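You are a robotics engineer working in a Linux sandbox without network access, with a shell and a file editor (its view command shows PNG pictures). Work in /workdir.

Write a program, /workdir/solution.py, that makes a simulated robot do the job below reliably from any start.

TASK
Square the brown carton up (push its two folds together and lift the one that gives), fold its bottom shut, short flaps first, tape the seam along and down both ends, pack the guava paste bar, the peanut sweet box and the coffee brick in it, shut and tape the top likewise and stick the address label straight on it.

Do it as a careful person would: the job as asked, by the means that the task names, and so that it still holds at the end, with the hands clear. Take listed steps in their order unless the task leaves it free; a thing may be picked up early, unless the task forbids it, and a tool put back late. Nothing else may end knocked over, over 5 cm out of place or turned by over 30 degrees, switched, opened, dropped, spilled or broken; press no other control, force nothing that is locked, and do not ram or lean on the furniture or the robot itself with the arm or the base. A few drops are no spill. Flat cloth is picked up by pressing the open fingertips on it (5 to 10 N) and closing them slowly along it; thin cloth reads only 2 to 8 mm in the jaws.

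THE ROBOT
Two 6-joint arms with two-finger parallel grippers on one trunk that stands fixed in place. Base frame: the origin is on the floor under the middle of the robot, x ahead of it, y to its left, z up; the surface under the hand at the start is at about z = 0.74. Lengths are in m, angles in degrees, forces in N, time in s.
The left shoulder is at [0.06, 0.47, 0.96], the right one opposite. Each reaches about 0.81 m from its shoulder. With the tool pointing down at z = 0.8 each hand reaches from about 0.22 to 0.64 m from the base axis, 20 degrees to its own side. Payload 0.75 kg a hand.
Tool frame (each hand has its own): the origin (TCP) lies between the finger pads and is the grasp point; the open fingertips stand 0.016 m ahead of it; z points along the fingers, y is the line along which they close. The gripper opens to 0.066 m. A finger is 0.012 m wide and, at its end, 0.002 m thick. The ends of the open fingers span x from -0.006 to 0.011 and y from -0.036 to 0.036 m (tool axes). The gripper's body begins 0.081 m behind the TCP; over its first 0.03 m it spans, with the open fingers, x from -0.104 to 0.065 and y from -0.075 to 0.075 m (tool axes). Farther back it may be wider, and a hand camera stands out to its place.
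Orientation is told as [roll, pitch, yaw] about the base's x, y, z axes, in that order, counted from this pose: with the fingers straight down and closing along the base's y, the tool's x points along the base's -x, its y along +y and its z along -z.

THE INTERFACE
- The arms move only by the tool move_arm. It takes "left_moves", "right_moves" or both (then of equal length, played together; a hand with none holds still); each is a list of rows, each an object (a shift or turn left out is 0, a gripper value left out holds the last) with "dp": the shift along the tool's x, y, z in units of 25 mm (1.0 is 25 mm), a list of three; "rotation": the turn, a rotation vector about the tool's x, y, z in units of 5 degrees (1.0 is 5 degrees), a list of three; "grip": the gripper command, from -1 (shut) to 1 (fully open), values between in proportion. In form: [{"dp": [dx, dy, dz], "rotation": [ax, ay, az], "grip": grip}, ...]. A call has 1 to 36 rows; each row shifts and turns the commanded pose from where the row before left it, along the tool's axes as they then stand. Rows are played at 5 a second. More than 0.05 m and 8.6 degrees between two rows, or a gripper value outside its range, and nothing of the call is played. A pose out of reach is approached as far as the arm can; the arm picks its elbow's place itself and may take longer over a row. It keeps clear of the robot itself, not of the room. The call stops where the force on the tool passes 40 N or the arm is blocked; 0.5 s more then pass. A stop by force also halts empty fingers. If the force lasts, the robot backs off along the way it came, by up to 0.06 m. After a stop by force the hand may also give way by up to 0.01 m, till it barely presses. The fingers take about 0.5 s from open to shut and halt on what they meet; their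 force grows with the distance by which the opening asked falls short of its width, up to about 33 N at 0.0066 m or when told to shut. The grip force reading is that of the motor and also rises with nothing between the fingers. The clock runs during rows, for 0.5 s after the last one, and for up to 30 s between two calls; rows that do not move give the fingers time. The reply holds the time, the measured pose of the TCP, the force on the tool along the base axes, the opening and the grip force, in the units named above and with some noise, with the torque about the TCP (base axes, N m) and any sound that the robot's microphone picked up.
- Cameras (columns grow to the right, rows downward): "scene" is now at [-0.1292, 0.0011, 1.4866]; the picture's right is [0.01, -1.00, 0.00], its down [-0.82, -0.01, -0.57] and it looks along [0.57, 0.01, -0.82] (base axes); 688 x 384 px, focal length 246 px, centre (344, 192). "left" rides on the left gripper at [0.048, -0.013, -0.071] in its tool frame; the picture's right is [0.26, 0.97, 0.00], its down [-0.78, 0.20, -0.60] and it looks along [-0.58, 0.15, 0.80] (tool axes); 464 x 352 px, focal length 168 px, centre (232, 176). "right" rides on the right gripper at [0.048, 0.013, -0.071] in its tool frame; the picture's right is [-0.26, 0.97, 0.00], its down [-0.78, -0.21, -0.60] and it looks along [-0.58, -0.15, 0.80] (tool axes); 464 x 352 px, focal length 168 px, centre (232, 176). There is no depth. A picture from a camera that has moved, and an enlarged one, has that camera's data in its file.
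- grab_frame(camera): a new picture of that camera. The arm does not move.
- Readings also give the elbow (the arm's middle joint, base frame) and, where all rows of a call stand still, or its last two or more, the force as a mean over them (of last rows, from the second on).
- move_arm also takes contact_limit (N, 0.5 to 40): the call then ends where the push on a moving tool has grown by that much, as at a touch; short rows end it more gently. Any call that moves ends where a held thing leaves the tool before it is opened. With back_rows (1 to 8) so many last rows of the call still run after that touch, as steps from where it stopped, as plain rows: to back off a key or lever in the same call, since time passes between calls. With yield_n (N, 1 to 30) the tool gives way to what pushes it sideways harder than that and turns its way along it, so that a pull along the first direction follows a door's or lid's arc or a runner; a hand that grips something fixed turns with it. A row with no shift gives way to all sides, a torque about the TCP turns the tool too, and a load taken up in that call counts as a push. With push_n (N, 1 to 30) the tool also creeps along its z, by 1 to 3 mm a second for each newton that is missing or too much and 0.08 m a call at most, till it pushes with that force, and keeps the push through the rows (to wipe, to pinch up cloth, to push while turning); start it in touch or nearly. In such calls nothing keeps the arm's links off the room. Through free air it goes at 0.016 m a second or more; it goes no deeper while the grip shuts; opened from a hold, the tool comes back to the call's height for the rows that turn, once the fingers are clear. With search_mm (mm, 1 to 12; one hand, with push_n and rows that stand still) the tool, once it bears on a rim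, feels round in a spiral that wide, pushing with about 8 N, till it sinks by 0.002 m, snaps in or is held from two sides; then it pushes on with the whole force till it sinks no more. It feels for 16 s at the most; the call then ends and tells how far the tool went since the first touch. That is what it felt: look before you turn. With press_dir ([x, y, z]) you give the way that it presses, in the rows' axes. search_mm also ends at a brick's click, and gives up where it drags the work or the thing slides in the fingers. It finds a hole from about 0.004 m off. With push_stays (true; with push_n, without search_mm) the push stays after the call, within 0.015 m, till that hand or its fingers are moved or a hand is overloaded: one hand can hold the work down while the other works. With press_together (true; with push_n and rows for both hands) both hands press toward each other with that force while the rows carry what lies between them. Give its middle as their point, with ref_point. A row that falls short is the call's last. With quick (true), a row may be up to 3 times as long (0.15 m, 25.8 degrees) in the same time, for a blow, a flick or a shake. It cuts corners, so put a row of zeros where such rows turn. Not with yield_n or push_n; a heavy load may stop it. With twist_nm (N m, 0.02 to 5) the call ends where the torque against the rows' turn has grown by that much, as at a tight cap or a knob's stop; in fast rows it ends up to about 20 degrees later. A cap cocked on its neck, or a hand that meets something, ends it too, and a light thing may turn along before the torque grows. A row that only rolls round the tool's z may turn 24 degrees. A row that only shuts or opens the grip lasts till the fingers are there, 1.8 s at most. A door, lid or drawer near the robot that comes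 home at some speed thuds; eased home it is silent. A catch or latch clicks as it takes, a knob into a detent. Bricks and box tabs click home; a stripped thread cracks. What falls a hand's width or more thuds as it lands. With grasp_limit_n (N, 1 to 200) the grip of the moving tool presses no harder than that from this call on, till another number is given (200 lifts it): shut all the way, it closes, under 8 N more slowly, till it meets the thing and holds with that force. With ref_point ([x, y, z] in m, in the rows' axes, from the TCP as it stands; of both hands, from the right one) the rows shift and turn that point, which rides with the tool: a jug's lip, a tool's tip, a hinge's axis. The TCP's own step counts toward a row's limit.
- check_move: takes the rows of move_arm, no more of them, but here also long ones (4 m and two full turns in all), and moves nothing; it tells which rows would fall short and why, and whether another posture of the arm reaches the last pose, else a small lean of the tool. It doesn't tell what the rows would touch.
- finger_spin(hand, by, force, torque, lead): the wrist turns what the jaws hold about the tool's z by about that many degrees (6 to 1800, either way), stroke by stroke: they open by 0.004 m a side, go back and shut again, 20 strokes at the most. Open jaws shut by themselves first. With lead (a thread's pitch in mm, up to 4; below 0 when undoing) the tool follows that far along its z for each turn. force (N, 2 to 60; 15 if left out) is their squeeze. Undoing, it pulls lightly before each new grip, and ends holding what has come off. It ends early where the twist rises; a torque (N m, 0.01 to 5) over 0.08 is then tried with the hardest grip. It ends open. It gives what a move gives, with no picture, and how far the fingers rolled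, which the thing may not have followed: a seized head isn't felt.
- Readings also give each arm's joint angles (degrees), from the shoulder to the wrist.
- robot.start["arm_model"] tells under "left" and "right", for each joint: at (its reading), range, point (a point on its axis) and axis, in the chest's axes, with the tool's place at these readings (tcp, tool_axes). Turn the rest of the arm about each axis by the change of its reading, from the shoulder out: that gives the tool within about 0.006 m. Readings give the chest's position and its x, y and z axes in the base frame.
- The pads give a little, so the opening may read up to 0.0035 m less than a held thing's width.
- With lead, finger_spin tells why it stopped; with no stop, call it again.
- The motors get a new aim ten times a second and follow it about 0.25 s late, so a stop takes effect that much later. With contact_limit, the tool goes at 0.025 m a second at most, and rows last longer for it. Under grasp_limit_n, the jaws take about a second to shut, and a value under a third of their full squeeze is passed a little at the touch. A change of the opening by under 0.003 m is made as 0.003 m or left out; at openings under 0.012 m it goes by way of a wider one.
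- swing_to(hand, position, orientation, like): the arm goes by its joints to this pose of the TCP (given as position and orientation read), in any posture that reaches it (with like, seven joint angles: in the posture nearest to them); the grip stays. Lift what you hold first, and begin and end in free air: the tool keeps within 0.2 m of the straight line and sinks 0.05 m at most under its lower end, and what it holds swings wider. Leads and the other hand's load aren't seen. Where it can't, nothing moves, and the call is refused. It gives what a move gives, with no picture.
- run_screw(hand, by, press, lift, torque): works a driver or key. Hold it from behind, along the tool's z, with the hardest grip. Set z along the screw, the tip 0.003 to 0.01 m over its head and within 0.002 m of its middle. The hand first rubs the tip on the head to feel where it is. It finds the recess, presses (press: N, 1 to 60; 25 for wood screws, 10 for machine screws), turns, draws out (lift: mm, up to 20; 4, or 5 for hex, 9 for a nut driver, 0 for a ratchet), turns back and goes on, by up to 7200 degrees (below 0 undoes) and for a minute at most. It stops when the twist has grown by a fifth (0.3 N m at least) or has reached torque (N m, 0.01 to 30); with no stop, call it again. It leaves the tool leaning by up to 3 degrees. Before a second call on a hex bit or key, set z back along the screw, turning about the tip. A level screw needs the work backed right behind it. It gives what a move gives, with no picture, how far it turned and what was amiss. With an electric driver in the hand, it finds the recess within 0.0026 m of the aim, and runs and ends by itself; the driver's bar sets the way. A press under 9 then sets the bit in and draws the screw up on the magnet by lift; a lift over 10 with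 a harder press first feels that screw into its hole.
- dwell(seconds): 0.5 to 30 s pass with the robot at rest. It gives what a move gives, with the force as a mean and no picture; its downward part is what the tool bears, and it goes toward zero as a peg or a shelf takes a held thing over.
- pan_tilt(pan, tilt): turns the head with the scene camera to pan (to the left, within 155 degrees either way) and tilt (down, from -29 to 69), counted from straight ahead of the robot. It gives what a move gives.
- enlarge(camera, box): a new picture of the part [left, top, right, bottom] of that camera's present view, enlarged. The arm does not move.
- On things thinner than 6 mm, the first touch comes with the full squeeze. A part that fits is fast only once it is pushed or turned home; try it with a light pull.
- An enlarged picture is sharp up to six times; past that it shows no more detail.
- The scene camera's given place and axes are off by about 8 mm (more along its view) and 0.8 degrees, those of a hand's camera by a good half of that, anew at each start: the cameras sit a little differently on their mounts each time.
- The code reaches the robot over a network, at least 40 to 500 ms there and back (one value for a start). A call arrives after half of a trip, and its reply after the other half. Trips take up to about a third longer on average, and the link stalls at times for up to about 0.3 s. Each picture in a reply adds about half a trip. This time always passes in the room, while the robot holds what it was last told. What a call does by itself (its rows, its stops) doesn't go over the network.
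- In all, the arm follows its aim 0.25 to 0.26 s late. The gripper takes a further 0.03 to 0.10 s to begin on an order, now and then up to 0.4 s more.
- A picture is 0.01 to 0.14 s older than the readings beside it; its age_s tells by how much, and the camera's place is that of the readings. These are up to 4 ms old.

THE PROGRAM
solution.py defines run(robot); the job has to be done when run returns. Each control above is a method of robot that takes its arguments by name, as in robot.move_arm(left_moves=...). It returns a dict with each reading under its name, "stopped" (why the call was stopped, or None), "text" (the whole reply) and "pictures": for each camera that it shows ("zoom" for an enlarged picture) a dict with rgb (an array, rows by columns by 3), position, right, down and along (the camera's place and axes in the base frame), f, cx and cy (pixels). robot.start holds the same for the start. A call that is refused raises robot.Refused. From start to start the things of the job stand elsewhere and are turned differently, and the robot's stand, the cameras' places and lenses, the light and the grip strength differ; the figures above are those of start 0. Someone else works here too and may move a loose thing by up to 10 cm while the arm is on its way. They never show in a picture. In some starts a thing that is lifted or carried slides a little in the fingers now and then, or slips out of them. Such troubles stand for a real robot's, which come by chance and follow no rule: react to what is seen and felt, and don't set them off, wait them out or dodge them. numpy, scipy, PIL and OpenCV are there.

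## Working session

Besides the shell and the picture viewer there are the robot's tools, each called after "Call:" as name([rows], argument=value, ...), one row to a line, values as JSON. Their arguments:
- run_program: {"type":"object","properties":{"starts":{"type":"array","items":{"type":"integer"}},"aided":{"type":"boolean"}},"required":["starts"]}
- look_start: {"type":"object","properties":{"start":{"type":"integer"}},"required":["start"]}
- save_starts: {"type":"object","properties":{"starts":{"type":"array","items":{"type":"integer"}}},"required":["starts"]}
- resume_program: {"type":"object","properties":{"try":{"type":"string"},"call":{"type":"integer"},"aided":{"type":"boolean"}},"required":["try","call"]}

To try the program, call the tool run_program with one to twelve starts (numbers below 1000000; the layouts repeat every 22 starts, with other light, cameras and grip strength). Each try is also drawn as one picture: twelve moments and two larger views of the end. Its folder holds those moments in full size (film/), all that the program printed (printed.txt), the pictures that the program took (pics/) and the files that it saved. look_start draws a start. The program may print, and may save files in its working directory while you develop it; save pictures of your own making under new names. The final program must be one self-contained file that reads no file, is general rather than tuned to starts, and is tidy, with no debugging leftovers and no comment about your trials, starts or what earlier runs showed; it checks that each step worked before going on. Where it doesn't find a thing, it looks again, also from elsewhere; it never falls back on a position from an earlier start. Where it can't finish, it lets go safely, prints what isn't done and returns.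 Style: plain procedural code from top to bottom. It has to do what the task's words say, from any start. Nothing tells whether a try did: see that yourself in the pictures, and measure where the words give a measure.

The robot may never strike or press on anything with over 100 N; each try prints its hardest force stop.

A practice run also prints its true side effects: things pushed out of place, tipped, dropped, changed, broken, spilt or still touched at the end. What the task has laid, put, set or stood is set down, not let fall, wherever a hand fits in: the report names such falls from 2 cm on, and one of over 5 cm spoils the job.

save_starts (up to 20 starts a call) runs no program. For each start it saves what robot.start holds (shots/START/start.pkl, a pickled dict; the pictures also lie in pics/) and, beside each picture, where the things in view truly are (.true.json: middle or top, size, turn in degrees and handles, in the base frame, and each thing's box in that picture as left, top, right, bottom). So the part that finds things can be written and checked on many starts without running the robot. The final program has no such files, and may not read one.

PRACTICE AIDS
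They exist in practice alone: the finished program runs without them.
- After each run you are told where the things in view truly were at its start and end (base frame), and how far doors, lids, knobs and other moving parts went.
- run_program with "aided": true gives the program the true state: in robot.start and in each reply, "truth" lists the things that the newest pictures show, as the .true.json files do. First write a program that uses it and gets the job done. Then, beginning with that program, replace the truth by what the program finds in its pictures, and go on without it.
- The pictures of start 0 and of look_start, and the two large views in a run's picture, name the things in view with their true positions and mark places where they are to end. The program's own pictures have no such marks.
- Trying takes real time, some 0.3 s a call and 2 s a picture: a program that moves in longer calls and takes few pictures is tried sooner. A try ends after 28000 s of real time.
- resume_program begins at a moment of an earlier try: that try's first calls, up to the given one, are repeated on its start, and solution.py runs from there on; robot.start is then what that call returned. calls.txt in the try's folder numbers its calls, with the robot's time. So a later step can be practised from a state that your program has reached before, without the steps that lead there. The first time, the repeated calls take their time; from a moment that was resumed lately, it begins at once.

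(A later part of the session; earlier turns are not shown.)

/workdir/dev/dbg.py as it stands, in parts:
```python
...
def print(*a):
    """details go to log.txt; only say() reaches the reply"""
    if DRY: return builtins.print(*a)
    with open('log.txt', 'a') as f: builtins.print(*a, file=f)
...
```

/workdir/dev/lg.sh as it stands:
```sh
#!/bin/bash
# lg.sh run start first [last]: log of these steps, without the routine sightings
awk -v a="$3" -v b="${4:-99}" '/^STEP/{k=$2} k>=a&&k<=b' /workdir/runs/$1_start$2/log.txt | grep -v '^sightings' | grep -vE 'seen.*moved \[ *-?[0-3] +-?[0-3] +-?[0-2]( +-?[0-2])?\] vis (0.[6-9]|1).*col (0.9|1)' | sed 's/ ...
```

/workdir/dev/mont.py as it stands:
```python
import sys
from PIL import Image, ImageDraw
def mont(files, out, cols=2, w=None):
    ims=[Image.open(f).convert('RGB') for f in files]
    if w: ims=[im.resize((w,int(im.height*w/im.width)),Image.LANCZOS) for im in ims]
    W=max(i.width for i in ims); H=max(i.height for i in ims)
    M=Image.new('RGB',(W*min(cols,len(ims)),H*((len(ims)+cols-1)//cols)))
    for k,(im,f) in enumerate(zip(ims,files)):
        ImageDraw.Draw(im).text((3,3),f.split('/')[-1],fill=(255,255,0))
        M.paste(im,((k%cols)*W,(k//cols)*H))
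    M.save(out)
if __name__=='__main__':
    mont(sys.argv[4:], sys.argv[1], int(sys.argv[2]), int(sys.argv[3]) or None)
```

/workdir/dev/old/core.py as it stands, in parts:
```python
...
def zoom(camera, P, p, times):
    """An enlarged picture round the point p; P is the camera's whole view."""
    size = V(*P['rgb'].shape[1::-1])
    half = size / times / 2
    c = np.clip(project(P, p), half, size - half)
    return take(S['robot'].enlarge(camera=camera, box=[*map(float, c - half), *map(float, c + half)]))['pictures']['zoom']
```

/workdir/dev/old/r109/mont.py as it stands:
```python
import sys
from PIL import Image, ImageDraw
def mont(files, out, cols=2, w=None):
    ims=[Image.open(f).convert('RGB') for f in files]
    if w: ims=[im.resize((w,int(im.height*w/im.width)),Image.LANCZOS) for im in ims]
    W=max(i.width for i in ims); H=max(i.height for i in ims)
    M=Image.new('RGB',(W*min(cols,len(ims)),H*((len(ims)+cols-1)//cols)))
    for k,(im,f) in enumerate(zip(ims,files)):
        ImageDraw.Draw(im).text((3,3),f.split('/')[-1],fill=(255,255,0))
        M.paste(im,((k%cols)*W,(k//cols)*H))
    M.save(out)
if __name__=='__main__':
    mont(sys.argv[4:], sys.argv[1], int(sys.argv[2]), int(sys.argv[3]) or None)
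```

```bash
cd /workdir/dev; cp -r /workdir/dev /tmp/dev112; mkdir -p old/r112; cp *.py old/r112/; W=200 ./lg.sh 112 6 3 3 | head -50; W=200 ./lg.sh 112 7 2 3 | head -60;  W=200 ./lg.sh 112 0 3 3 
```

```text
STEP 3 #123 174s folding the bottom long flaps [[0.42955729828005024, 0.001194733016890547, -0.14837411621928367], 0.187, 84, 0, 0]
carried 189s |l 340 80 833 lag 1,0,-2 F-2,6,4 |r 475 -163 830 lag -1,3,3 F4,-2,-3 lbf=83 rbf=83 lw=88 in[393, -34, 921] -29.0 
fold12 f4 208s |l 453 43 1012 lag -3,0,-4 F-2,6,1 |r 374 -117 1008 lag -0,0,0 F-8,-8,0 bbf=10 fbf=11 lbf=83 rbf=83 lw=89 in[396, -30, 921] -29.0 
fold22 f5 209s |l 452 37 1010 lag -9,-5,-4 F-3,10,1 |r 380 -107 1006 lag -0,1,-0 F-8,-10,1 bbf=15 fbf=20 lbf=84 rbf=83 in[398, -30, 921] -29.0 
fold30 f7 210s |l 449 30 1010 lag -11,-6,-8 F3,7,5 |r 384 -100 1002 lag -1,2,-0 F-11,-14,4 bbf=24 fbf=24 lbf=84 rbf=84 btf=4 in[401, -26, 921] -29.0 
fold30 f11 211s |l 448 28 1009 lag -10,-4,-7 F0,11,4 |r 385 -99 1001 lag -1,1,0 F-8,-12,3 bbf=26 fbf=25 lbf=84 rbf=84 btf=4 in[400, -27, 921] -29.0 
fold38 f14 212s |l 423 6 996 lag 11,10,1 F3,6,4 |r 387 -89 992 lag 1,-1,4 F-10,-12,3 bbf=48 fbf=41 lbf=87 rbf=87 in[391, -29, 921] -25.0 
fold48 f11 214s |l 421 0 987 lag 9,7,0 F2,4,5 |r 390 -82 985 lag 2,-0,3 F-8,-9,4 bbf=57 fbf=51 lbf=88 rbf=88 in[391, -29, 921] -25.0 
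fold60 f8 215s |l 419 -4 976 lag 8,6,-1 F3,1,7 |r 394 -74 975 lag 2,-1,-0 F-7,-7,6 bbf=68 fbf=63 lbf=89 rbf=88 in[392, -27, 921] -25.0 
fold75 f7 217s |l 419 -8 960 lag 5,5,-3 F2,-0,8 |r 396 -69 959 lag 1,-2,-2 F-0,-1,8 bbf=81 fbf=79 in[392, -27, 921] -25.0 
fold90 f8 218s |l 423 -6 950 lag 1,4,-9 F3,-3,12 |r 397 -69 948 lag 1,-2,-7 F-0,-1,14 in[392, -28, 921] -25.0 
fold90 f12 219s |l 424 -6 950 lag 1,4,-9 F2,-2,14 |r 397 -69 948 lag 1,-2,-7 F2,0,15 in[392, -28, 921] -25.0 
fold90 f16 220s |l 424 -5 950 lag 0,2,-9 F2,-1,16 |r 397 -70 948 lag 1,-1,-7 F-1,1,18 in[392, -28, 921] -25.0 
fold90 f20 221s |l 425 -3 950 lag -1,1,-9 F4,-3,20 |r 398 -71 947 lag 0,-0,-7 F1,0,18 lbf=91 rbf=91 in[392, -28, 921] -25.0 
TROUBLE #159 224s the long flaps are stuck | fold_long:1030
at 224s |l 467 73 1012 lag -1,1,-3 F4,-3,-4 |r 354 -148 1008 lag 2,-0,1 F6,4,-1 
 seen brown5 scene [404 -34 66] moved [-6 3 5] vis 0.92 col 0.91 spilt 0.15
 seen brown5 scene [405 -34 66] moved [-8 -2 4] vis 0.92 col 0.91 spilt 0.15
 seen brown5 scene [405 -34 66] moved [-8 -2 5] vis 0.92 col 0.91 spilt 0.15
 seen brown5 left [397 -37 64] moved [-10 -94 17] vis 0.98 col 1.00 spilt 0.00
 seen brown5 scene [404 -34 66] moved [7 2 2] vis 0.92 col 0.91 spilt 0.16
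TROUBLE #178 240s something was moved while the hand was on its way | fold_long:1019 start_long:977 carry:899 stays:690
at 240s |l 303 135 867 lag -0,1,-3 F-3,3,4 |r 478 -204 873 lag 1,-0,1 F3,0,3 
 seen brown5 scene [405 -34 66] moved [8 2 2] vis 0.92 col 0.91 spilt 0.15
 seen brown5 scene [405 -34 66] moved [-8 -3 2] vis 0.92 col 0.91 spilt 0.15
 seen brown5 scene [405 -34 66] moved [-8 -2 2] vis 0.92 col 0.91 spilt 0.15
 seen brown5 left [398 -37 64] moved [ -9 -95 -45] vis 0.96 col 1.00 spilt 0.00
 seen brown5 scene [404 -34 66] moved [7 4 2] vis 0.92 col 0.91 spilt 0.16
TROUBLE #199 260s something was moved while the hand was on its way | fold_long:1019 start_long:977 carry:899 stays:690
at 260s |l 304 135 867 lag -1,0,-3 F-2,3,3 |r 479 -205 873 lag 0,-0,2 F3,0,3 
 seen brown5 scene [405 -34 66] moved [7 3 2] vis 0.92 col 0.91 spilt 0.15
 seen brown5 scene [405 -34 66] moved [-8 -3 2] vis 0.92 col 0.91 spilt 0.15
 seen brown5 scene [405 -34 66] moved [-8 -2 2] vis 0.92 col 0.91 spilt 0.15
 seen brown5 left [397 -37 64] moved [-10 -94 -45] vis 0.97 col 1.00 spilt 0.00
 seen brown5 scene [403 -34 66] moved [6 3 2] vis 0.92 col 0.91 spilt 0.15
ABORT step 3 Trouble('something was moved while the hand was on its way') fold_long:1019 start_long:977 carry:899 stays:690
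STEP 2 #108 170s folding the bottom short flaps [[0.42287445172029975, 0.002332682479645447, -0.298229559853021], 0.187, 0, 0, 0]
short 195s |l 419 91 907 lag 5,5,-2 F-4,-4,3 |r 421 -89 909 lag 1,-3,-4 F-2,3,7 lbf=140 rbf=140 in[426, 6, 921] -90.0 
shorts 198s lbf=84 rbf=79 in[426, 6, 921] -90.0 
STEP 3 #123 204s folding the bottom long flaps [[0.42270026878479877, 0.0022461990547831922, -0.46868988020094043], 0.187, 84, 0, 0]
carried 222s |l 340 81 832 lag 0,-2,-1 F-3,5,1 |r 476 -161 833 lag -2,1,0 F4,-2,0 lbf=83 rbf=79 lw=88 in[406, -31, 922] -30.0 
fold12 f4 244s |l 450 41 1010 lag -2,-0,-2 F-7,10,-0 |r 371 -118 1007 lag 0,0,1 F-7,-8,-0 bbf=8 fbf=10 lbf=83 rbf=79 in[407, -32, 921] -30.0 
fold22 f4 246s |l 453 37 1009 lag -11,-7,-3 F-5,12,1 |r 379 -110 1005 lag -2,3,1 F-10,-11,2 bbf=12 fbf=15 lbf=83 rbf=79 btf=3 in[411, -30, 921] -30.0 
fold22 f8 247s |l 454 36 1008 lag -12,-6,-3 F1,8,2 |r 379 -110 1005 lag -2,3,0 F-8,-12,2 bbf=12 fbf=16 lbf=83 rbf=80 btf=3 in[411, -30, 921] -30.0 
fold22 f11 248s |l 453 36 1008 lag -11,-5,-3 F3,13,2 |r 379 -109 1005 lag -2,2,0 F-9,-13,3 bbf=13 fbf=16 lbf=83 rbf=80 btf=3 in[411, -30, 921] -30.0 
fold30 f14 249s |l 459 38 1005 lag -22,-16,-4 F4,17,4 |r 384 -103 1003 lag -2,4,-1 F-14,-20,7 bbf=13 fbf=18 lbf=83 rbf=80 btf=6 ftf=-3 in[413, -25, 921] -30.0 
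 stop: row 2 (left hand): the arm was blocked (hand on something outside)
TROUBLE #152 251s a move was cut short (stopped in row 2 (left hand): the arm was blocked (hand on something outside)) | fold_long:1027 <genexpr>:1027 folds:1013
at 251s |l 466 46 1004 lag 0,0,0 F-5,6,-1 |r 385 -103 1002 lag 0,0,0 F1,-1,2 
 seen brown5 scene [425 -13 64] moved [17 25 3] vis 0.95 col 0.98 spilt 0.06
carried 276s |l 341 79 830 lag -1,1,1 F-1,2,1 |r 476 -163 835 lag -2,3,-2 F3,-3,-1 lbf=83 rbf=79 lw=88 in[409, -33, 921] -28.0 
fold12 f4 299s |l 448 41 1013 lag -2,1,-5 F-3,6,-0 |r 375 -119 1007 lag -1,-0,1 F-7,-6,0 bbf=8 fbf=11 lbf=83 rbf=79 in[406, -33, 921] -29.0 
fold22 f4 300s |l 452 39 1010 lag -11,-8,-5 F-4,10,1 |r 382 -111 1005 lag -2,2,1 F-9,-13,2 bbf=10 fbf=16 lbf=83 rbf=79 in[408, -30, 921] -29.0 
fold22 f8 302s |l 453 38 1010 lag -12,-7,-5 F0,12,3 |r 382 -110 1005 lag -2,1,1 F-9,-13,2 bbf=11 fbf=17 lbf=83 rbf=80 in[409, -29, 921] -29.0 
fold22 f11 303s |l 453 38 1009 lag -12,-7,-4 F4,12,2 |r 382 -109 1004 lag -2,0,1 F-11,-15,2 bbf=11 fbf=17 lbf=83 rbf=80 in[409, -29, 921] -29.0 
fold30 f14 304s |l 460 39 1006 lag -24,-17,-5 F1,20,4 |r 390 -105 1001 lag -6,5,1 F-14,-22,6 bbf=13 fbf=18 lbf=83 rbf=80 btf=6 ftf=-3 in[412, -23, 921] -29.0 
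 stop: row 2 (left hand): the arm was blocked (hand on something outside)
TROUBLE #188 306s a move was cut short (stopped in row 2 (left hand): the arm was blocked (hand on something outside)) | fold_long:1027 <genexpr>:1027 folds:1013
at 306s |l 467 47 1006 lag 0,0,0 F-5,5,-1 |r 392 -106 1001 lag 0,0,0 F1,-0,2 
 seen brown5 scene [423 -17 66] moved [14 22 3] vis 0.95 col 0.98 spilt 0.05
carried 327s |l 341 81 829 lag -1,-1,1 F-2,4,5 |r 475 -161 834 lag -1,2,-1 F10,4,-6 lbf=83 rbf=79 lw=88 in[413, -30, 921] -27.0 
 seen brown5 scene [416 -36 64] moved [6 4 1] vis 0.95 col 0.98 spilt 0.05
fold12 f4 350s |l 453 45 1007 lag -1,1,2 F-3,6,-1 |r 382 -118 1010 lag 1,-1,-1 F-6,-6,0 bbf=7 fbf=11 lbf=83 rbf=79 in[412, -32, 921] -27.0 
fold22 f4 351s |l 455 42 1007 lag -9,-8,-2 F-3,10,1 |r 389 -111 1005 lag -1,4,1 F-8,-10,2 bbf=10 fbf=17 lbf=83 rbf=79 in[414, -29, 921] -27.0 
fold22 f8 353s |l 456 42 1008 lag -10,-8,-2 F2,9,1 |r 390 -110 1006 lag -2,3,-0 F-6,-10,3 bbf=10 fbf=17 lbf=83 rbf=79 in[414, -29, 921] -27.0 
fold22 f11 354s |l 456 40 1008 lag -9,-6,-2 F8,8,3 |r 390 -110 1006 lag -1,3,-0 F-3,-9,4 bbf=11 fbf=17 lbf=83 rbf=80 in[414, -29, 921] -27.0 
fold30 f14 355s |l 460 41 1006 lag -18,-15,-4 F4,16,5 |r 395 -107 1002 lag -2,8,-1 F-13,-21,6 bbf=12 fbf=18 lbf=84 rbf=80 btf=4 in[415, -25, 921] -27.0 
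 stop: row 2 (left hand): the arm was blocked (hand on something outside)
TROUBLE #221 357s a move was cut short (stopped in row 2 (left hand): the arm was blocked (hand on something outside)) | fold_long:1027 <genexpr>:1027 folds:1013
at 357s |l 468 48 1004 lag 0,0,0 F-5,6,-1 |r 397 -107 1003 lag 0,0,0 F1,-0,2 
ABORT step 3 SystemExit('trouble') 
STEP 3 #123 184s folding the bottom long flaps [[0.42114018855083524, 0.0011273057496142829, -0.24880690582917683], 0.187, 84, 0, 0]
carried 200s |l 342 83 832 lag -2,-3,-1 F0,8,-1 |r 478 -165 832 lag -4,5,1 F7,-7,5 lbf=84 rbf=83 ftf=4 lw=88 in[400, -33, 921] -31.0 
 seen brown5 scene [395 -34 62] moved [-15 6 -1] vis 0.92 col 0.96 spilt 0.05
fold12 f4 219s |l 436 47 1012 lag -3,-1,-4 F-6,9,-0 |r 359 -115 1008 lag -0,1,0 F-8,-8,1 bbf=9 fbf=10 lbf=84 rbf=83 lw=89 in[386, -29, 921] -29.0 
fold22 f5 221s |l 435 39 1010 lag -7,-4,-5 F-5,10,1 |r 366 -105 1005 lag -2,1,1 F-8,-9,2 bbf=16 fbf=18 lbf=84 rbf=83 in[389, -28, 921] -29.0 
fold30 f7 222s |l 432 31 1008 lag -9,-4,-6 F-4,11,2 |r 370 -97 1001 lag -1,2,0 F-9,-11,4 bbf=23 fbf=24 lbf=84 rbf=84 in[390, -27, 921] -29.0 
fold38 f11 223s |l 433 29 1005 lag -14,-10,-8 F4,12,9 |r 375 -89 999 lag -2,2,-3 F-10,-13,7 bbf=28 fbf=28 lbf=84 rbf=84 btf=3 in[394, -24, 921] -30.0 
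fold38 f15 224s |l 412 11 997 lag 7,8,-0 F1,7,2 |r 374 -86 995 lag -1,-2,2 F-4,-7,3 bbf=45 fbf=36 lbf=87 rbf=86 in[386, -27, 921] -27.0 
fold48 f12 226s |l 407 4 988 lag 7,7,-0 F5,0,6 |r 377 -78 988 lag 0,-1,-0 F-6,-7,4 bbf=54 fbf=45 lbf=88 rbf=87 in[385, -27, 921] -27.0 
fold60 f9 227s |l 404 -3 978 lag 7,7,-3 F3,-1,7 |r 381 -71 978 lag -0,-2,-3 F-4,-3,6 bbf=64 fbf=57 lbf=88 rbf=88 in[386, -27, 921] -27.0 
fold75 f9 229s |l 401 -7 960 lag 8,7,-2 F2,-3,7 |r 383 -67 959 lag -0,-2,-2 F2,2,8 bbf=78 fbf=75 in[386, -26, 921] -27.0 
fold90 f9 230s |l 408 0 945 lag 1,0,-4 F-3,3,11 |r 382 -69 944 lag 1,0,-3 F2,0,12 in[385, -28, 921] -27.0 
longs 247s in[385, -27, 921] -27.0 
```

View /workdir/runs/112_start0/film.png

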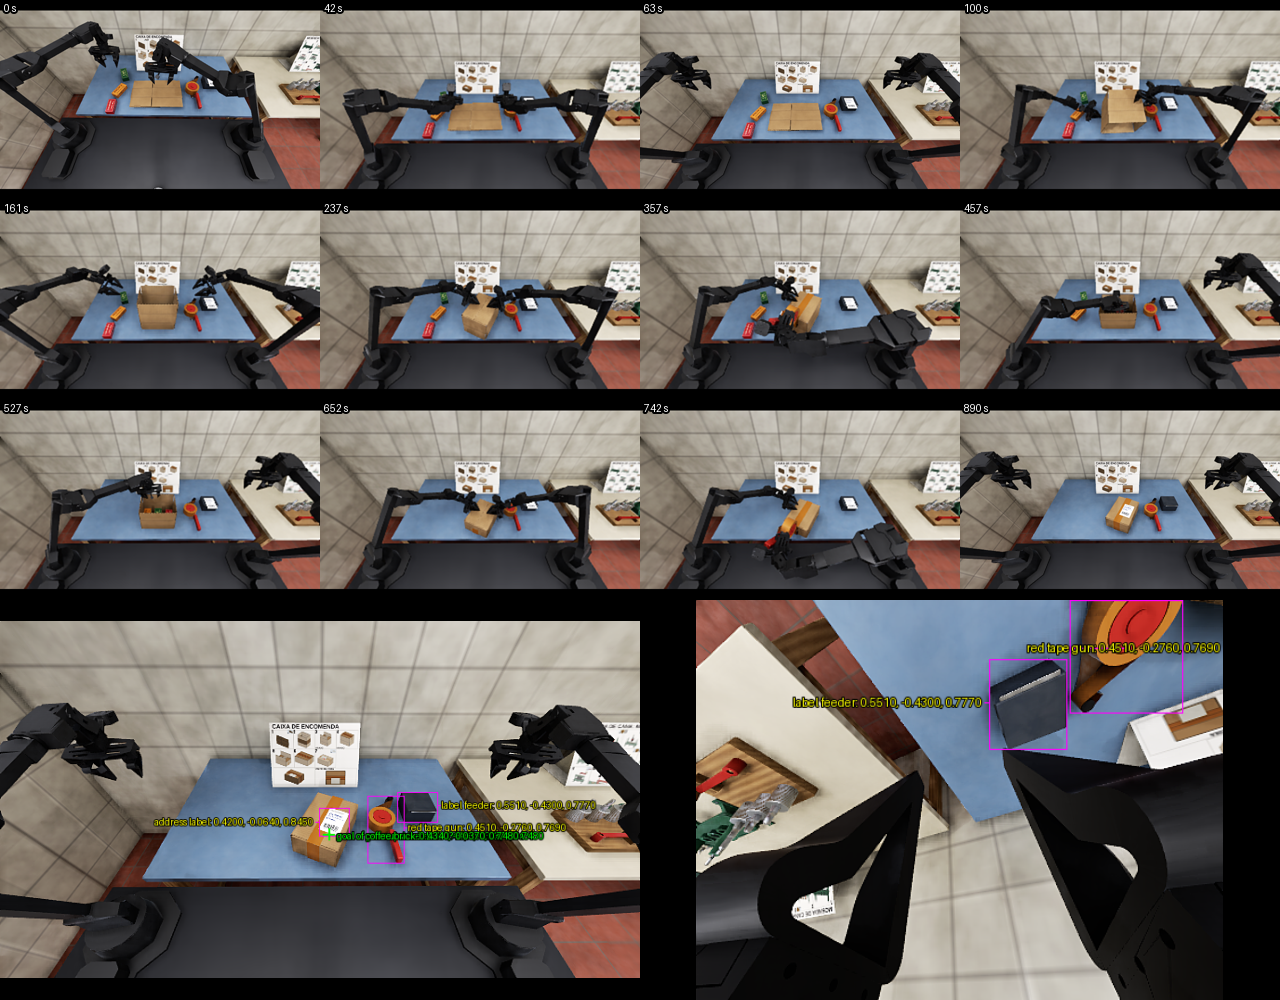

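```bash
cd /workdir/runs; grep -H -A1 '^short ' 1*/log.txt | grep -v '^--' | sed 's/log.txt[:-]//; s/in\[.*//' | cut -c1-170; cd ../dev;  W=200 ./lg.sh 112 4 11 11 | head -48
```

```text
101_start3/short 186s |l 417 93 904 lag 4,5,1 F-3,-4,4 |r 417 -84 905 lag 6,-6,1 F-0,8,4 lbf=141 rbf=140 lw=89 
101_start3/shorts 189s  lbf=84 rbf=84 lw=89 
101_start5/short 153s |l 420 90 908 lag 1,6,-3 F7,-13,9 |r 419 -88 906 lag 1,-3,-0 F2,7,8 lbf=141 rbf=140 lw=88 
101_start5/shorts 156s  lbf=87 rbf=84 lw=88 
102_start5/short 152s |l 416 90 906 lag 4,5,-1 F0,-7,6 |r 414 -87 906 lag 3,-5,-1 F4,10,8 lbf=140 rbf=140 
102_start5/shorts 155s  lbf=83 rbf=84 
102_start7/short 196s |l 420 92 906 lag 4,5,-1 F-0,-7,7 |r 433 -92 917 lag -8,1,-12 F1,5,4 lbf=140 rbf=136 
102_start7/shorts 200s  lbf=84 rbf=73 
102_start8/short 161s |l 420 93 907 lag 2,5,-2 F5,-9,8 |r 417 -86 905 lag 5,-4,-0 F2,10,6 lbf=141 rbf=140 
102_start8/shorts 164s  lbf=84 rbf=84 
110_start3/short 185s |l 420 91 905 lag 2,6,0 F-2,-6,4 |r 416 -86 905 lag 5,-5,0 F-1,6,5 lbf=141 rbf=141 
110_start3/shorts 188s  lbf=84 rbf=84 
110_start5/short 154s |l 418 92 905 lag 4,5,0 F4,-10,8 |r 419 -85 907 lag 3,-6,-2 F-2,6,5 lbf=140 rbf=141 lw=91 
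110_start5/shorts 157s  lbf=83 rbf=84 
110_start5/short 478s |l 419 82 828 lag 5,13,-7 F-0,-7,8 |r 422 -80 827 lag 2,-12,-7 F-0,8,8 ltf=128 rtf=129 
110_start5/shorts 481s  ltf=76 rtf=76 
110_start8/short 192s |l 418 92 906 lag 4,5,-1 F3,-8,6 |r 419 -86 906 lag 3,-4,-1 F5,10,9 lbf=141 rbf=141 
110_start8/shorts 195s  lbf=84 rbf=84 
112_start0/short 175s |l 419 89 905 lag 3,5,-0 F5,-10,6 |r 418 -89 904 lag 3,-4,1 F-1,6,5 lbf=141 rbf=140 
112_start0/shorts 178s  lbf=84 rbf=83 
112_start0/short 551s |l 421 82 828 lag 2,11,-7 F-1,-7,8 |r 422 -83 828 lag 1,-11,-8 F-1,8,8 ltf=128 rtf=128 
112_start0/shorts 553s  ltf=76 rtf=76 
112_start1/short 201s |l 417 92 905 lag 1,2,0 F4,-8,6 |r 416 -90 905 lag 3,-3,0 F-0,7,4 lbf=142 rbf=141 
112_start1/shorts 204s  lbf=84 rbf=84 
112_start1/short 614s |l 426 85 827 lag 1,10,-7 F-2,-5,7 |r 424 -83 827 lag -0,-10,-6 F0,7,8 ltf=128 rtf=130 
112_start1/shorts 617s  ltf=76 rtf=77 
112_start2/short 178s |l 416 91 904 lag 3,5,1 F2,-7,5 |r 414 -89 905 lag 3,-2,0 F1,7,7 lbf=141 rbf=140 lw=88 
112_start2/shorts 180s  lbf=87 rbf=83 lw=88 
112_start2/short 617s |l 424 82 827 lag 1,11,-7 F-3,-6,9 |r 423 -86 829 lag -1,-9,-8 F-6,1,7 ltf=128 rtf=128 
112_start2/shorts 620s  ltf=76 rtf=76 
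112_start4/short 187s |l 423 91 909 lag 2,5,-4 F-1,-6,6 |r 420 -86 907 lag 5,-5,-2 F-1,7,7 lbf=141 rbf=140 
112_start4/shorts 190s  lbf=84 rbf=84 
112_start4/short 532s |l 428 82 829 lag 3,12,-9 F-2,-7,8 |r 435 -88 835 lag -8,-4,-14 F-3,4,12 ltf=128 rtf=130 br[513, -3, 792] -92.0 
112_start4/shorts 534s  ltf=76 rtf=77 br[513, -3, 792] -92.0 
112_start6/short 166s |l 435 93 915 lag -5,2,-10 F2,-5,10 |r 431 -91 912 lag -1,-2,-7 F3,6,10 lbf=139 rbf=141 
112_start6/shorts 168s  lbf=83 rbf=84 
112_start7/short 195s |l 419 91 907 lag 5,5,-2 F-4,-4,3 |r 421 -89 909 lag 1,-3,-4 F-2,3,7 lbf=140 rbf=140 
112_start7/shorts 198s  lbf=84 rbf=79 
STEP 11 #423 642s taping the top [[0.411726907714482, -0.03863628008947122, 61.52549824186726], 0.1025, 84, 52, 52, [0.4461686332631094, -0.2719425199830304, 1.9211758580312737]]
shut 649s |r 411 -293 766 lag -2,1,-3 F-2,-0,5 w22.0 
held 669s |l 338 -6 862 lag 0,0,0 F-2,3,23 w42.8 br[452, 35, 792] -29.0 
 seam [-0. -0.] 0.4
 gun [ 2.219 -0.533 -0.496 -0.232 -1.914 0.848] [0.869 0.91 0.076]
 roll -180,23,3 at -178,-185,20 F 0,-1,-1 w22.0 
 roll -126,-53,3 at -120,8,-49 F -8,7,-6 w22.6 HEARD rip
 roll -124,-33,3 at -110,11,-25 F -8,6,-8 w23.2 HEARD snap, rip
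 roll -124,-12,3 at -109,11,-5 F -8,3,-10 w23.2 HEARD rip
 roll -100,16,0 at -101,3,17 F -8,15,-1 w22.0 
 roll -100,12,0 at -100,5,17 F -6,10,6 w22.0 HEARD rip
 roll -80,12,0 at -84,4,16 F -6,9,9 w22.0 HEARD rip
 roll -60,12,0 at -66,6,16 F -5,7,9 w22.0 HEARD rip
 roll -40,12,0 at -45,6,16 F -5,7,10 w22.0 HEARD rip
 roll -20,12,0 at -25,7,16 F -5,7,9 w22.0 HEARD rip
 roll 0,12,0 at -3,8,16 F -4,7,9 w22.0 HEARD rip
 roll 20,12,0 at 19,9,15 F -5,7,9 w22.0 HEARD rip
 roll 40,12,0 at 37,9,15 F -2,6,9 w22.0 HEARD rip
 roll 60,12,0 at 58,10,15 F -2,8,9 w22.0 HEARD rip
 roll 80,12,0 at 76,10,15 F -2,6,10 w22.0 HEARD rip
 roll 100,12,0 at 97,11,15 F -2,7,10 w22.0 HEARD rip
 roll 104,36,0 at 107,5,26 F -0,-1,-9 w22.0 
 roll 148,-16,52 at 148,8,-24 F 1,-0,-0 w22.0 
 roll 146,-28,52 at 143,9,-26 F 2,0,-0 w22.0 
 roll 128,-30,52 at 128,11,-24 F 12,10,-6 w23.6 HEARD snap, rip
 roll 128,-50,52 at 128,13,-42 F 3,-6,1 w23.6 HEARD snap, rip
 roll 128,-50,44 at 125,14,-43 F 13,11,-7 w23.9 HEARD snap
 roll 128,-50,38 at 126,14,-44 F 13,11,-7 w23.9 
 roll 128,-50,32 at 126,15,-40 F 14,9,-4 w23.9 
 roll 130,35,55 at 121,8,37 F 3,7,-8 w24.2 
laid 748s |r 406 -290 764 lag -8,-2,12 F0,-2,5 w22.0 
 tape [ 0.295 0.29 0.29 0.284 0.285 0.281 0.28 0.28 0.267 0.26 0.274 -0.007 -0.02 0.237]
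TROUBLE #493 761s the tape is not all along the seam and down both ends | tape:1228
at 761s |l 385 529 1096 lag 1,-1,2 F6,2,1 w45.9 |r 387 -527 1097 lag -1,-0,1 F-4,1,-4 w53.0 
shut 770s |r 408 -289 762 lag 1,-0,1 F1,1,5 w22.0 
held 790s |l 337 -5 862 lag 0,0,0 F-2,4,22 w42.8 br[452, 35, 792] -29.0 
 seen brown5 scene [410 -39 62] moved [-1 1 0] vis 0.49 col 0.99 spilt 0.00
 seam [ 0.004 -3.2 ] 0.0037169647
 gun [ 5.993 -0.677 -1.565 -0.337 0.036 0.489] [0.861 0.917 0.081]
 roll -180,23,3 at -176,-198,13 F 1,-0,-2 w22.0 
 roll -126,-53,3 at -118,10,-44 F -10,9,-5 w22.6 
 roll -124,-33,3 at -109,14,-22 F -6,2,-9 w23.2 HEARD rip
 roll -124,-12,3 at -109,14,-2 F -6,3,-10 w23.2 HEARD rip
 roll -100,16,0 at -102,6,21 F -7,16,-2 w22.0 
 roll -100,12,0 at -101,6,16 F -7,10,6 w22.0 HEARD rip
 roll -80,12,0 at -86,7,16 F -7,7,7 w22.0 HEARD rip
 roll -60,12,0 at -67,8,15 F -6,8,7 w22.0 HEARD rip
 roll -40,12,0 at -47,8,15 F -4,7,9 w22.0 HEARD rip
```

```bash
cd /workdir/runs; grep -H -E '^(pinch|leant|started)' 10[12]*/log.txt 112*/log.txt | sed 's/log.txt[:-]//' | cut -c1-200 | sed 's/lag [^ ]* //g'; cd ../dev; ls ../runs/112_start4 | grep -E 'taped|label'; python3 k35.py 112_start4/$(ls ../runs/112_start4 | grep taped.png | sed -n 2p | cut -d. -f1) t; cat k35.py | head -20
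```

```text
101_start3/pinch 202s |l 332 98 937 F-1,0,6 w2.7 |r 333 -90 935 F0,-1,7 w2.7 lbf=96 rbf=98 lw=89 in[416, 4, 921] -90.0 
101_start3/leant 206s |l 348 97 943 F-4,4,14 w2.5 |r 349 -89 943 F-4,-3,15 w2.3 fbf=52 lbf=109 rbf=109 lw=89 in[416, 4, 924] -90.0 
101_start3/started 220s  fbf=26 lbf=85 rbf=84 in[428, 2, 921] -90.0 
101_start5/pinch 166s |l 334 97 936 F3,-1,8 w2.6 |r 332 -93 935 F1,0,7 w2.6 lbf=100 rbf=95 lw=88 in[418, -1, 921] -91.0 
101_start5/leant 170s |l 351 95 943 F-5,4,16 w2.3 |r 348 -95 942 F-2,-3,16 w2.3 fbf=53 lbf=110 rbf=110 in[418, -3, 924] -91.0 
101_start5/started 182s  fbf=27 lbf=86 rbf=84 in[429, -1, 921] -92.0 
102_start5/pinch 171s |l 503 94 934 F-3,2,4 w2.6 |r 503 -95 933 F-3,-1,6 w2.6 lbf=102 rbf=103 in[413, 0, 921] -90.0 
102_start5/leant 175s |l 500 94 952 F6,-5,22 w2.3 |r 498 -96 951 F4,3,22 w2.6 bbf=53 lbf=138 rbf=118 in[427, -1, 927] -91.0 
102_start5/started 187s  bbf=27 lbf=86 rbf=87 in[402, -2, 921] -91.0 
102_start5/pinch 220s |l 322 96 937 F-0,-0,4 w2.6 |r 326 -96 935 F-3,-1,6 w2.6 bbf=27 lbf=96 rbf=98 ftf=-8 in[408, 2, 923] -89.0 
102_start5/leant 224s |l 341 96 947 F-4,5,19 w3.0 |r 346 -96 946 F-3,-4,18 w2.6 bbf=27 fbf=50 lbf=111 rbf=111 ftf=-6 in[413, 2, 926] -89.0 
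102_start5/started 237s  bbf=27 fbf=26 lbf=86 rbf=86 ftf=-9 in[420, 7, 921] -89.0 
102_start7/pinch 218s |l 510 97 936 F0,-0,8 w2.9 |r 511 -91 935 F2,2,8 w2.9 lbf=97 rbf=98 lw=88 in[428, 10, 921] -90.0 
102_start7/leant 223s |l 506 96 954 F5,-5,20 w2.2 |r 507 -92 952 F8,5,24 w2.5 bbf=53 lbf=120 rbf=114 lw=88 in[443, 10, 928] -90.0 
102_start7/started 236s  bbf=24 lbf=84 rbf=84 in[398, -103, 939] -93.0 
102_start8/pinch 180s |l 508 99 935 F2,-1,6 w2.7 |r 509 -90 934 F8,3,10 w2.7 lbf=104 rbf=104 in[419, 5, 921] -89.0 
102_start8/leant 184s |l 506 99 956 F6,-3,24 w2.4 |r 507 -90 954 F8,5,22 w2.5 bbf=53 lbf=129 rbf=130 in[435, 5, 928] -89.0 
102_start8/started 197s  bbf=27 lbf=84 rbf=87 in[407, 1, 921] -89.0 
102_start8/pinch 218s |l 318 98 938 F2,1,9 w2.7 |r 318 -94 938 F-0,-2,6 w2.5 bbf=27 lbf=96 rbf=92 ftf=-10 in[403, 1, 921] -90.0 
102_start8/leant 222s |l 336 98 949 F-5,5,19 w2.9 |r 336 -94 947 F-5,-5,18 w2.7 bbf=27 fbf=50 lbf=108 rbf=111 ftf=-8 in[406, 1, 926] -90.0 
102_start8/started 235s  bbf=27 fbf=26 lbf=86 rbf=86 in[413, 9, 921] -90.0 
112_start0/pinch 574s |l 337 93 852 F1,0,4 w2.6 |r 337 -93 854 F-1,-2,7 w2.6 ltf=94 rtf=88 in[420, 4, 748] -90.0 
112_start0/leant 578s |l 355 93 857 F-5,3,15 w2.4 |r 354 -93 856 F-0,0,12 w2.4 btf=51 ltf=110 rtf=102 in[419, 3, 749] -90.0 
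112_start0/started 591s  btf=26 ltf=84 rtf=85 in[425, 2, 748] -90.0 
112_start1/pinch 641s |l 344 98 854 F-2,2,7 w2.9 |r 338 -90 852 F-5,-6,8 w2.6 rtf=92 in[428, -1, 748] -92.0 
112_start1/leant 646s |l 360 98 855 F-3,0,9 w2.6 |r 354 -91 855 F-3,-0,11 w2.6 btf=52 ltf=94 rtf=100 in[427, -1, 749] -92.0 
112_start1/started 659s  btf=26 ltf=84 rtf=85 in[433, -3, 748] -93.0 
112_start2/pinch 643s |l 340 93 853 F0,1,8 w2.7 |r 337 -92 855 F-2,-4,9 w2.7 ltf=92 rtf=87 in[427, -1, 748] -91.0 
112_start2/leant 648s |l 356 94 856 F-1,1,13 w2.7 |r 353 -92 854 F-4,-1,10 w2.6 btf=52 ltf=100 rtf=106 in[427, 0, 749] -91.0 
112_start2/started 661s  btf=27 ltf=84 rtf=85 in[433, -1, 748] -91.0 
112_start4/pinch 554s |l 345 96 855 F-2,2,5 w2.8 |r 339 -89 855 F-3,-2,6 w2.8 ltf=93 rtf=92 in[432, 0, 748] -92.0 
112_start4/leant 559s |l 362 96 857 F-4,3,12 w2.8 |r 356 -90 857 F-2,-1,13 w2.8 btf=51 ltf=108 rtf=109 in[432, 0, 749] -92.0 
112_start4/started 571s  btf=26 ltf=84 rtf=85 in[438, -1, 748] -92.0 
s05_taped.json
s05_taped.png
s18_taped.json
s18_taped.png
s23_taped.json
s23_taped.png
s28_label.json
s28_label.png
112_start4/s18_taped [408.67 -39.16  61.37]
exec(open('off.py').read())
src=open('dbg.py').read(); exec(src[src.index('CAL={'):src.index('def plain')])
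o,m=CAL[5]; S['offset']={h:V(*o[h]) for h in HANDS}; S['mount']={c:V(*m[c]) for c in m}
ims=[]
L=[('064_start5/s01_near',INVERTED,(0.387,0.012,63)),('092_start5/s05_done',UPRIGHT,(0.418,-0.039,66)),('080_start5/s03_done',UPRIGHT,(0.417,-0.016,58)),('102_start5/s03_taped',INVERTED,(0.408,-0.047,62)),('106_start5/s04_taped',INVERTED,(0.408,-0.047,62))]
if len(sys.argv)>1: L=[(a,INVERTED if r=='b' else UPRIGHT,TAPING) for a,r in zip(sys.argv[1::2],sys.argv[2::2])] if (TAPING:=(0.41,-0.04,63)) else 0
for f,rim,g in L:
    P=load('../runs/'+f); x=fit([P],carton(rim,90,90,90),V(*g),V(0.008,0.008,4)); print(f,x*(1000,1000,1))
    m=V(*x[:2],TABLE+rim+0.002); n,t=along(x[2]),along(x[2]+90)
    e,u=np.meshgrid(np.arange(-0.14,0.19,0.0005),np.arange(0.1,-0.1,-0.0005),indexing='ij')
    pts=m+np.minimum(e,0.1235)[...,None]*t+u[...,None]*n-np.maximum(e-0.1235,0)[...,None]*Z
    im=cv2.remap(P['rgb'],project(P,pts).astype('f'),None,cv2.INTER_CUBIC)
    im[::4,200]=(0,0,255)
    for k in range(-120,121,20): im[(k+140)*2,196:205]=(0,0,255)
    ims.append(im)
show(ims,len(ims))
```

```bash
cd /workdir/dev; python3 mont.py /tmp/m.png 3 520 ../runs/112_start4/s18_taped.png ../runs/112_start4/s23_taped.png ../runs/112_start4/s28_label.png ../runs/112_start0/s*_label.png ../runs/112_start1/s*_label.png ../runs/112_start2/s*_label.png;  W=200 ./lg.sh 112 4 11 11 | tail -22; for s in 0 1 2; do W=120 ./lg.sh 112 $s 11 11 | grep -E 'roll (1[0-4][0-9]|-12)|gun'; done
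```

```text
 roll -100,12,0 at -101,6,16 F -7,10,6 w22.0 HEARD rip
 roll -80,12,0 at -86,7,16 F -7,7,7 w22.0 HEARD rip
 roll -60,12,0 at -67,8,15 F -6,8,7 w22.0 HEARD rip
 roll -40,12,0 at -47,8,15 F -4,7,9 w22.0 HEARD rip
 roll -20,12,0 at -28,9,15 F -4,7,10 w22.0 HEARD rip
 roll 0,12,0 at -5,11,15 F -3,7,10 w22.0 HEARD rip
 roll 20,12,0 at 15,12,15 F -4,6,10 w22.0 HEARD rip
 roll 40,12,0 at 36,11,15 F -2,6,9 w22.0 HEARD rip
 roll 60,12,0 at 57,11,15 F -3,7,10 w22.0 HEARD rip
 roll 80,12,0 at 76,13,15 F -2,6,9 w22.0 HEARD rip
 roll 100,12,0 at 96,12,14 F -2,6,9 w22.0 HEARD rip
 roll 104,36,0 at 105,7,26 F 0,-1,-8 w22.0 
 roll 148,-16,52 at 145,6,-28 F -0,-2,-0 w22.0 HEARD rip
 roll 146,-28,52 at 143,8,-30 F 2,3,-1 w22.0 
 roll 128,-30,52 at 123,12,-24 F 9,7,-8 w23.9 HEARD rip
 roll 128,-50,52 at 122,12,-40 F 6,1,0 w24.2 HEARD snap, rip
 roll 128,-50,44 at 119,11,-43 F 11,10,-8 w24.5 HEARD rip, snap
 roll 128,-50,38 at 119,14,-38 F 12,9,-4 w24.5 
 roll 128,-50,32 at 120,17,-37 F 13,9,-2 w24.5 
 roll 130,35,55 at 120,9,38 F 7,8,-7 w23.6 
laid 868s |r 408 -292 760 lag -12,1,12 F-6,-2,7 w22.0 
 tape [0.301 0.288 0.29 0.282 0.289 0.288 0.279 0.273 0.272 0.265 0.257 0.268 0.227 0.231]
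 gun [ 7.148 0.464 1.336 -1.391 -1.07 -1.309] [0.869 0.902 0.076]
 roll -126,-53,3 at -124,3,-55 F -14,13,-4 w22.1 HEARD rip
 roll -124,-33,3 at -112,7,-35 F -7,3,-10 w23.0 HEARD snap, rip
 roll -124,-12,3 at -112,8,-12 F -8,3,-10 w23.0 HEARD rip
 roll 100,12,0 at 104,7,12 F -2,7,11 w21.8 HEARD rip
 roll 104,36,0 at 112,2,26 F -1,-2,-8 w21.8 
 roll 148,-16,52 at 151,3,-29 F 1,-1,-0 w21.8 
 roll 146,-28,52 at 144,5,-27 F -2,-3,-1 w21.8 
 roll 128,-30,52 at 131,5,-24 F 13,9,-6 w22.3 HEARD rip
 roll 128,-50,52 at 129,8,-38 F 6,-0,1 w22.3 HEARD rip
 roll 128,-50,44 at 124,8,-41 F 13,9,-5 w22.8 
 roll 128,-50,38 at 125,8,-41 F 12,9,-5 w22.8 HEARD snap
 roll 128,-50,32 at 123,7,-44 F 11,11,-5 w23.5 
 roll 130,35,55 at 127,6,38 F 4,7,-7 w23.3 
 gun [ 6.423 -0.437 1.845 -0.773 -1.058 -0.428] [0.883 0.884 0.077]
 roll -126,-53,3 at -118,4,-53 F -13,11,-5 w23.1 HEARD rip
 roll -124,-33,3 at -114,6,-30 F -7,2,-9 w23.4 HEARD snap, rip
 roll -124,-12,3 at -112,8,-9 F -5,2,-9 w23.7 HEARD rip
 roll 100,12,0 at 100,4,13 F -2,4,7 w21.8 HEARD rip
 roll 104,36,0 at 111,2,27 F -0,-2,-8 w21.8 
 roll 148,-16,52 at 148,2,-26 F 1,0,-1 w21.8 
 roll 146,-28,52 at 140,5,-24 F -0,0,-1 w21.8 
 roll 128,-30,52 at 121,6,-20 F 10,10,-8 w23.7 HEARD rip
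 roll 128,-50,52 at 120,8,-37 F 6,0,2 w23.4 HEARD rip, snap, rip
 roll 128,-50,44 at 118,7,-41 F 11,10,-7 w23.4 HEARD snap
 roll 128,-50,38 at 118,8,-41 F 11,12,-7 w23.7 
 roll 128,-50,32 at 119,7,-41 F 11,9,-5 w23.7 
 roll 130,35,55 at 122,3,39 F 2,3,-8 w23.7 
 gun [ 7.05 0.292 0.175 -0.82 -0.645 0.34 ] [0.843 0.904 0.068]
 roll -126,-53,3 at -119,6,-54 F -12,10,-7 w22.6 HEARD rip
 roll -124,-33,3 at -111,8,-33 F -8,2,-10 w23.3 HEARD snap, rip
 roll -124,-12,3 at -110,8,-12 F -8,3,-10 w23.5 HEARD rip
 roll 100,12,0 at 103,9,13 F -2,6,10 w21.9 HEARD rip
 roll 104,36,0 at 112,3,27 F 0,-5,-9 w21.9 
 roll 148,-16,52 at 152,6,-27 F 1,1,-1 w21.9 
 roll 146,-28,52 at 144,7,-27 F 1,2,-1 w21.9 
 roll 128,-30,52 at 130,10,-21 F 13,11,-6 w22.6 HEARD rip
 roll 128,-50,52 at 127,10,-39 F 6,-0,-0 w23.0 HEARD rip
 roll 128,-50,44 at 122,9,-41 F 12,10,-6 w23.5 HEARD snap, rip
 roll 128,-50,38 at 122,11,-41 F 12,11,-6 w23.5 HEARD snap
 roll 128,-50,32 at 122,11,-42 F 11,11,-4 w23.5 
 roll 130,35,55 at 126,7,35 F 2,2,-10 w23.5 
```

View /tmp/m.png

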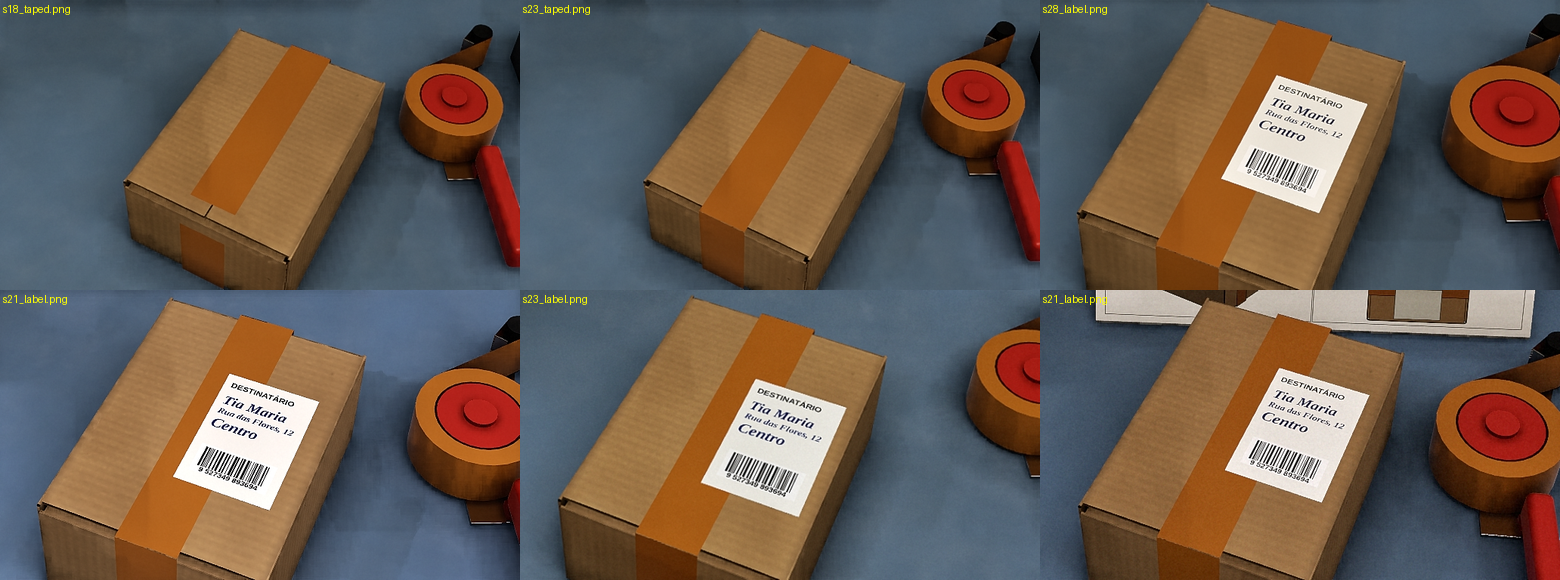

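```bash
cd /workdir/runs/112_start0/pics; ls | head -30 | tr '\n' ' '; python3 -c "
import cv2,glob
f=sorted(glob.glob('*zoom.png'))[0]; im=cv2.imread(f); print(f,im.shape)
cv2.imwrite('/tmp/m.png',cv2.resize(im[30:360,130:560],None,fx=2.6,fy=2.6,interpolation=cv2.INTER_CUBIC))"
```

```text
000_left.json 000_left.png 000_right.json 000_right.png 000_scene.json 000_scene.png 005_left.json 005_left.png 006_right.json 006_right.png 007_scene.json 007_scene.png 008_zoom.json 008_zoom.png 011_zoom.json 011_zoom.png 013_zoom.json 013_zoom.png 017_zoom.json 017_zoom.png 018_zoom.json 018_zoom.png 022_zoom.json 022_zoom.png 023_zoom.json 023_zoom.png 027_zoom.json 027_zoom.png 028_zoom.json 028_zoom.png 008_zoom.png (384, 688, 3)
```

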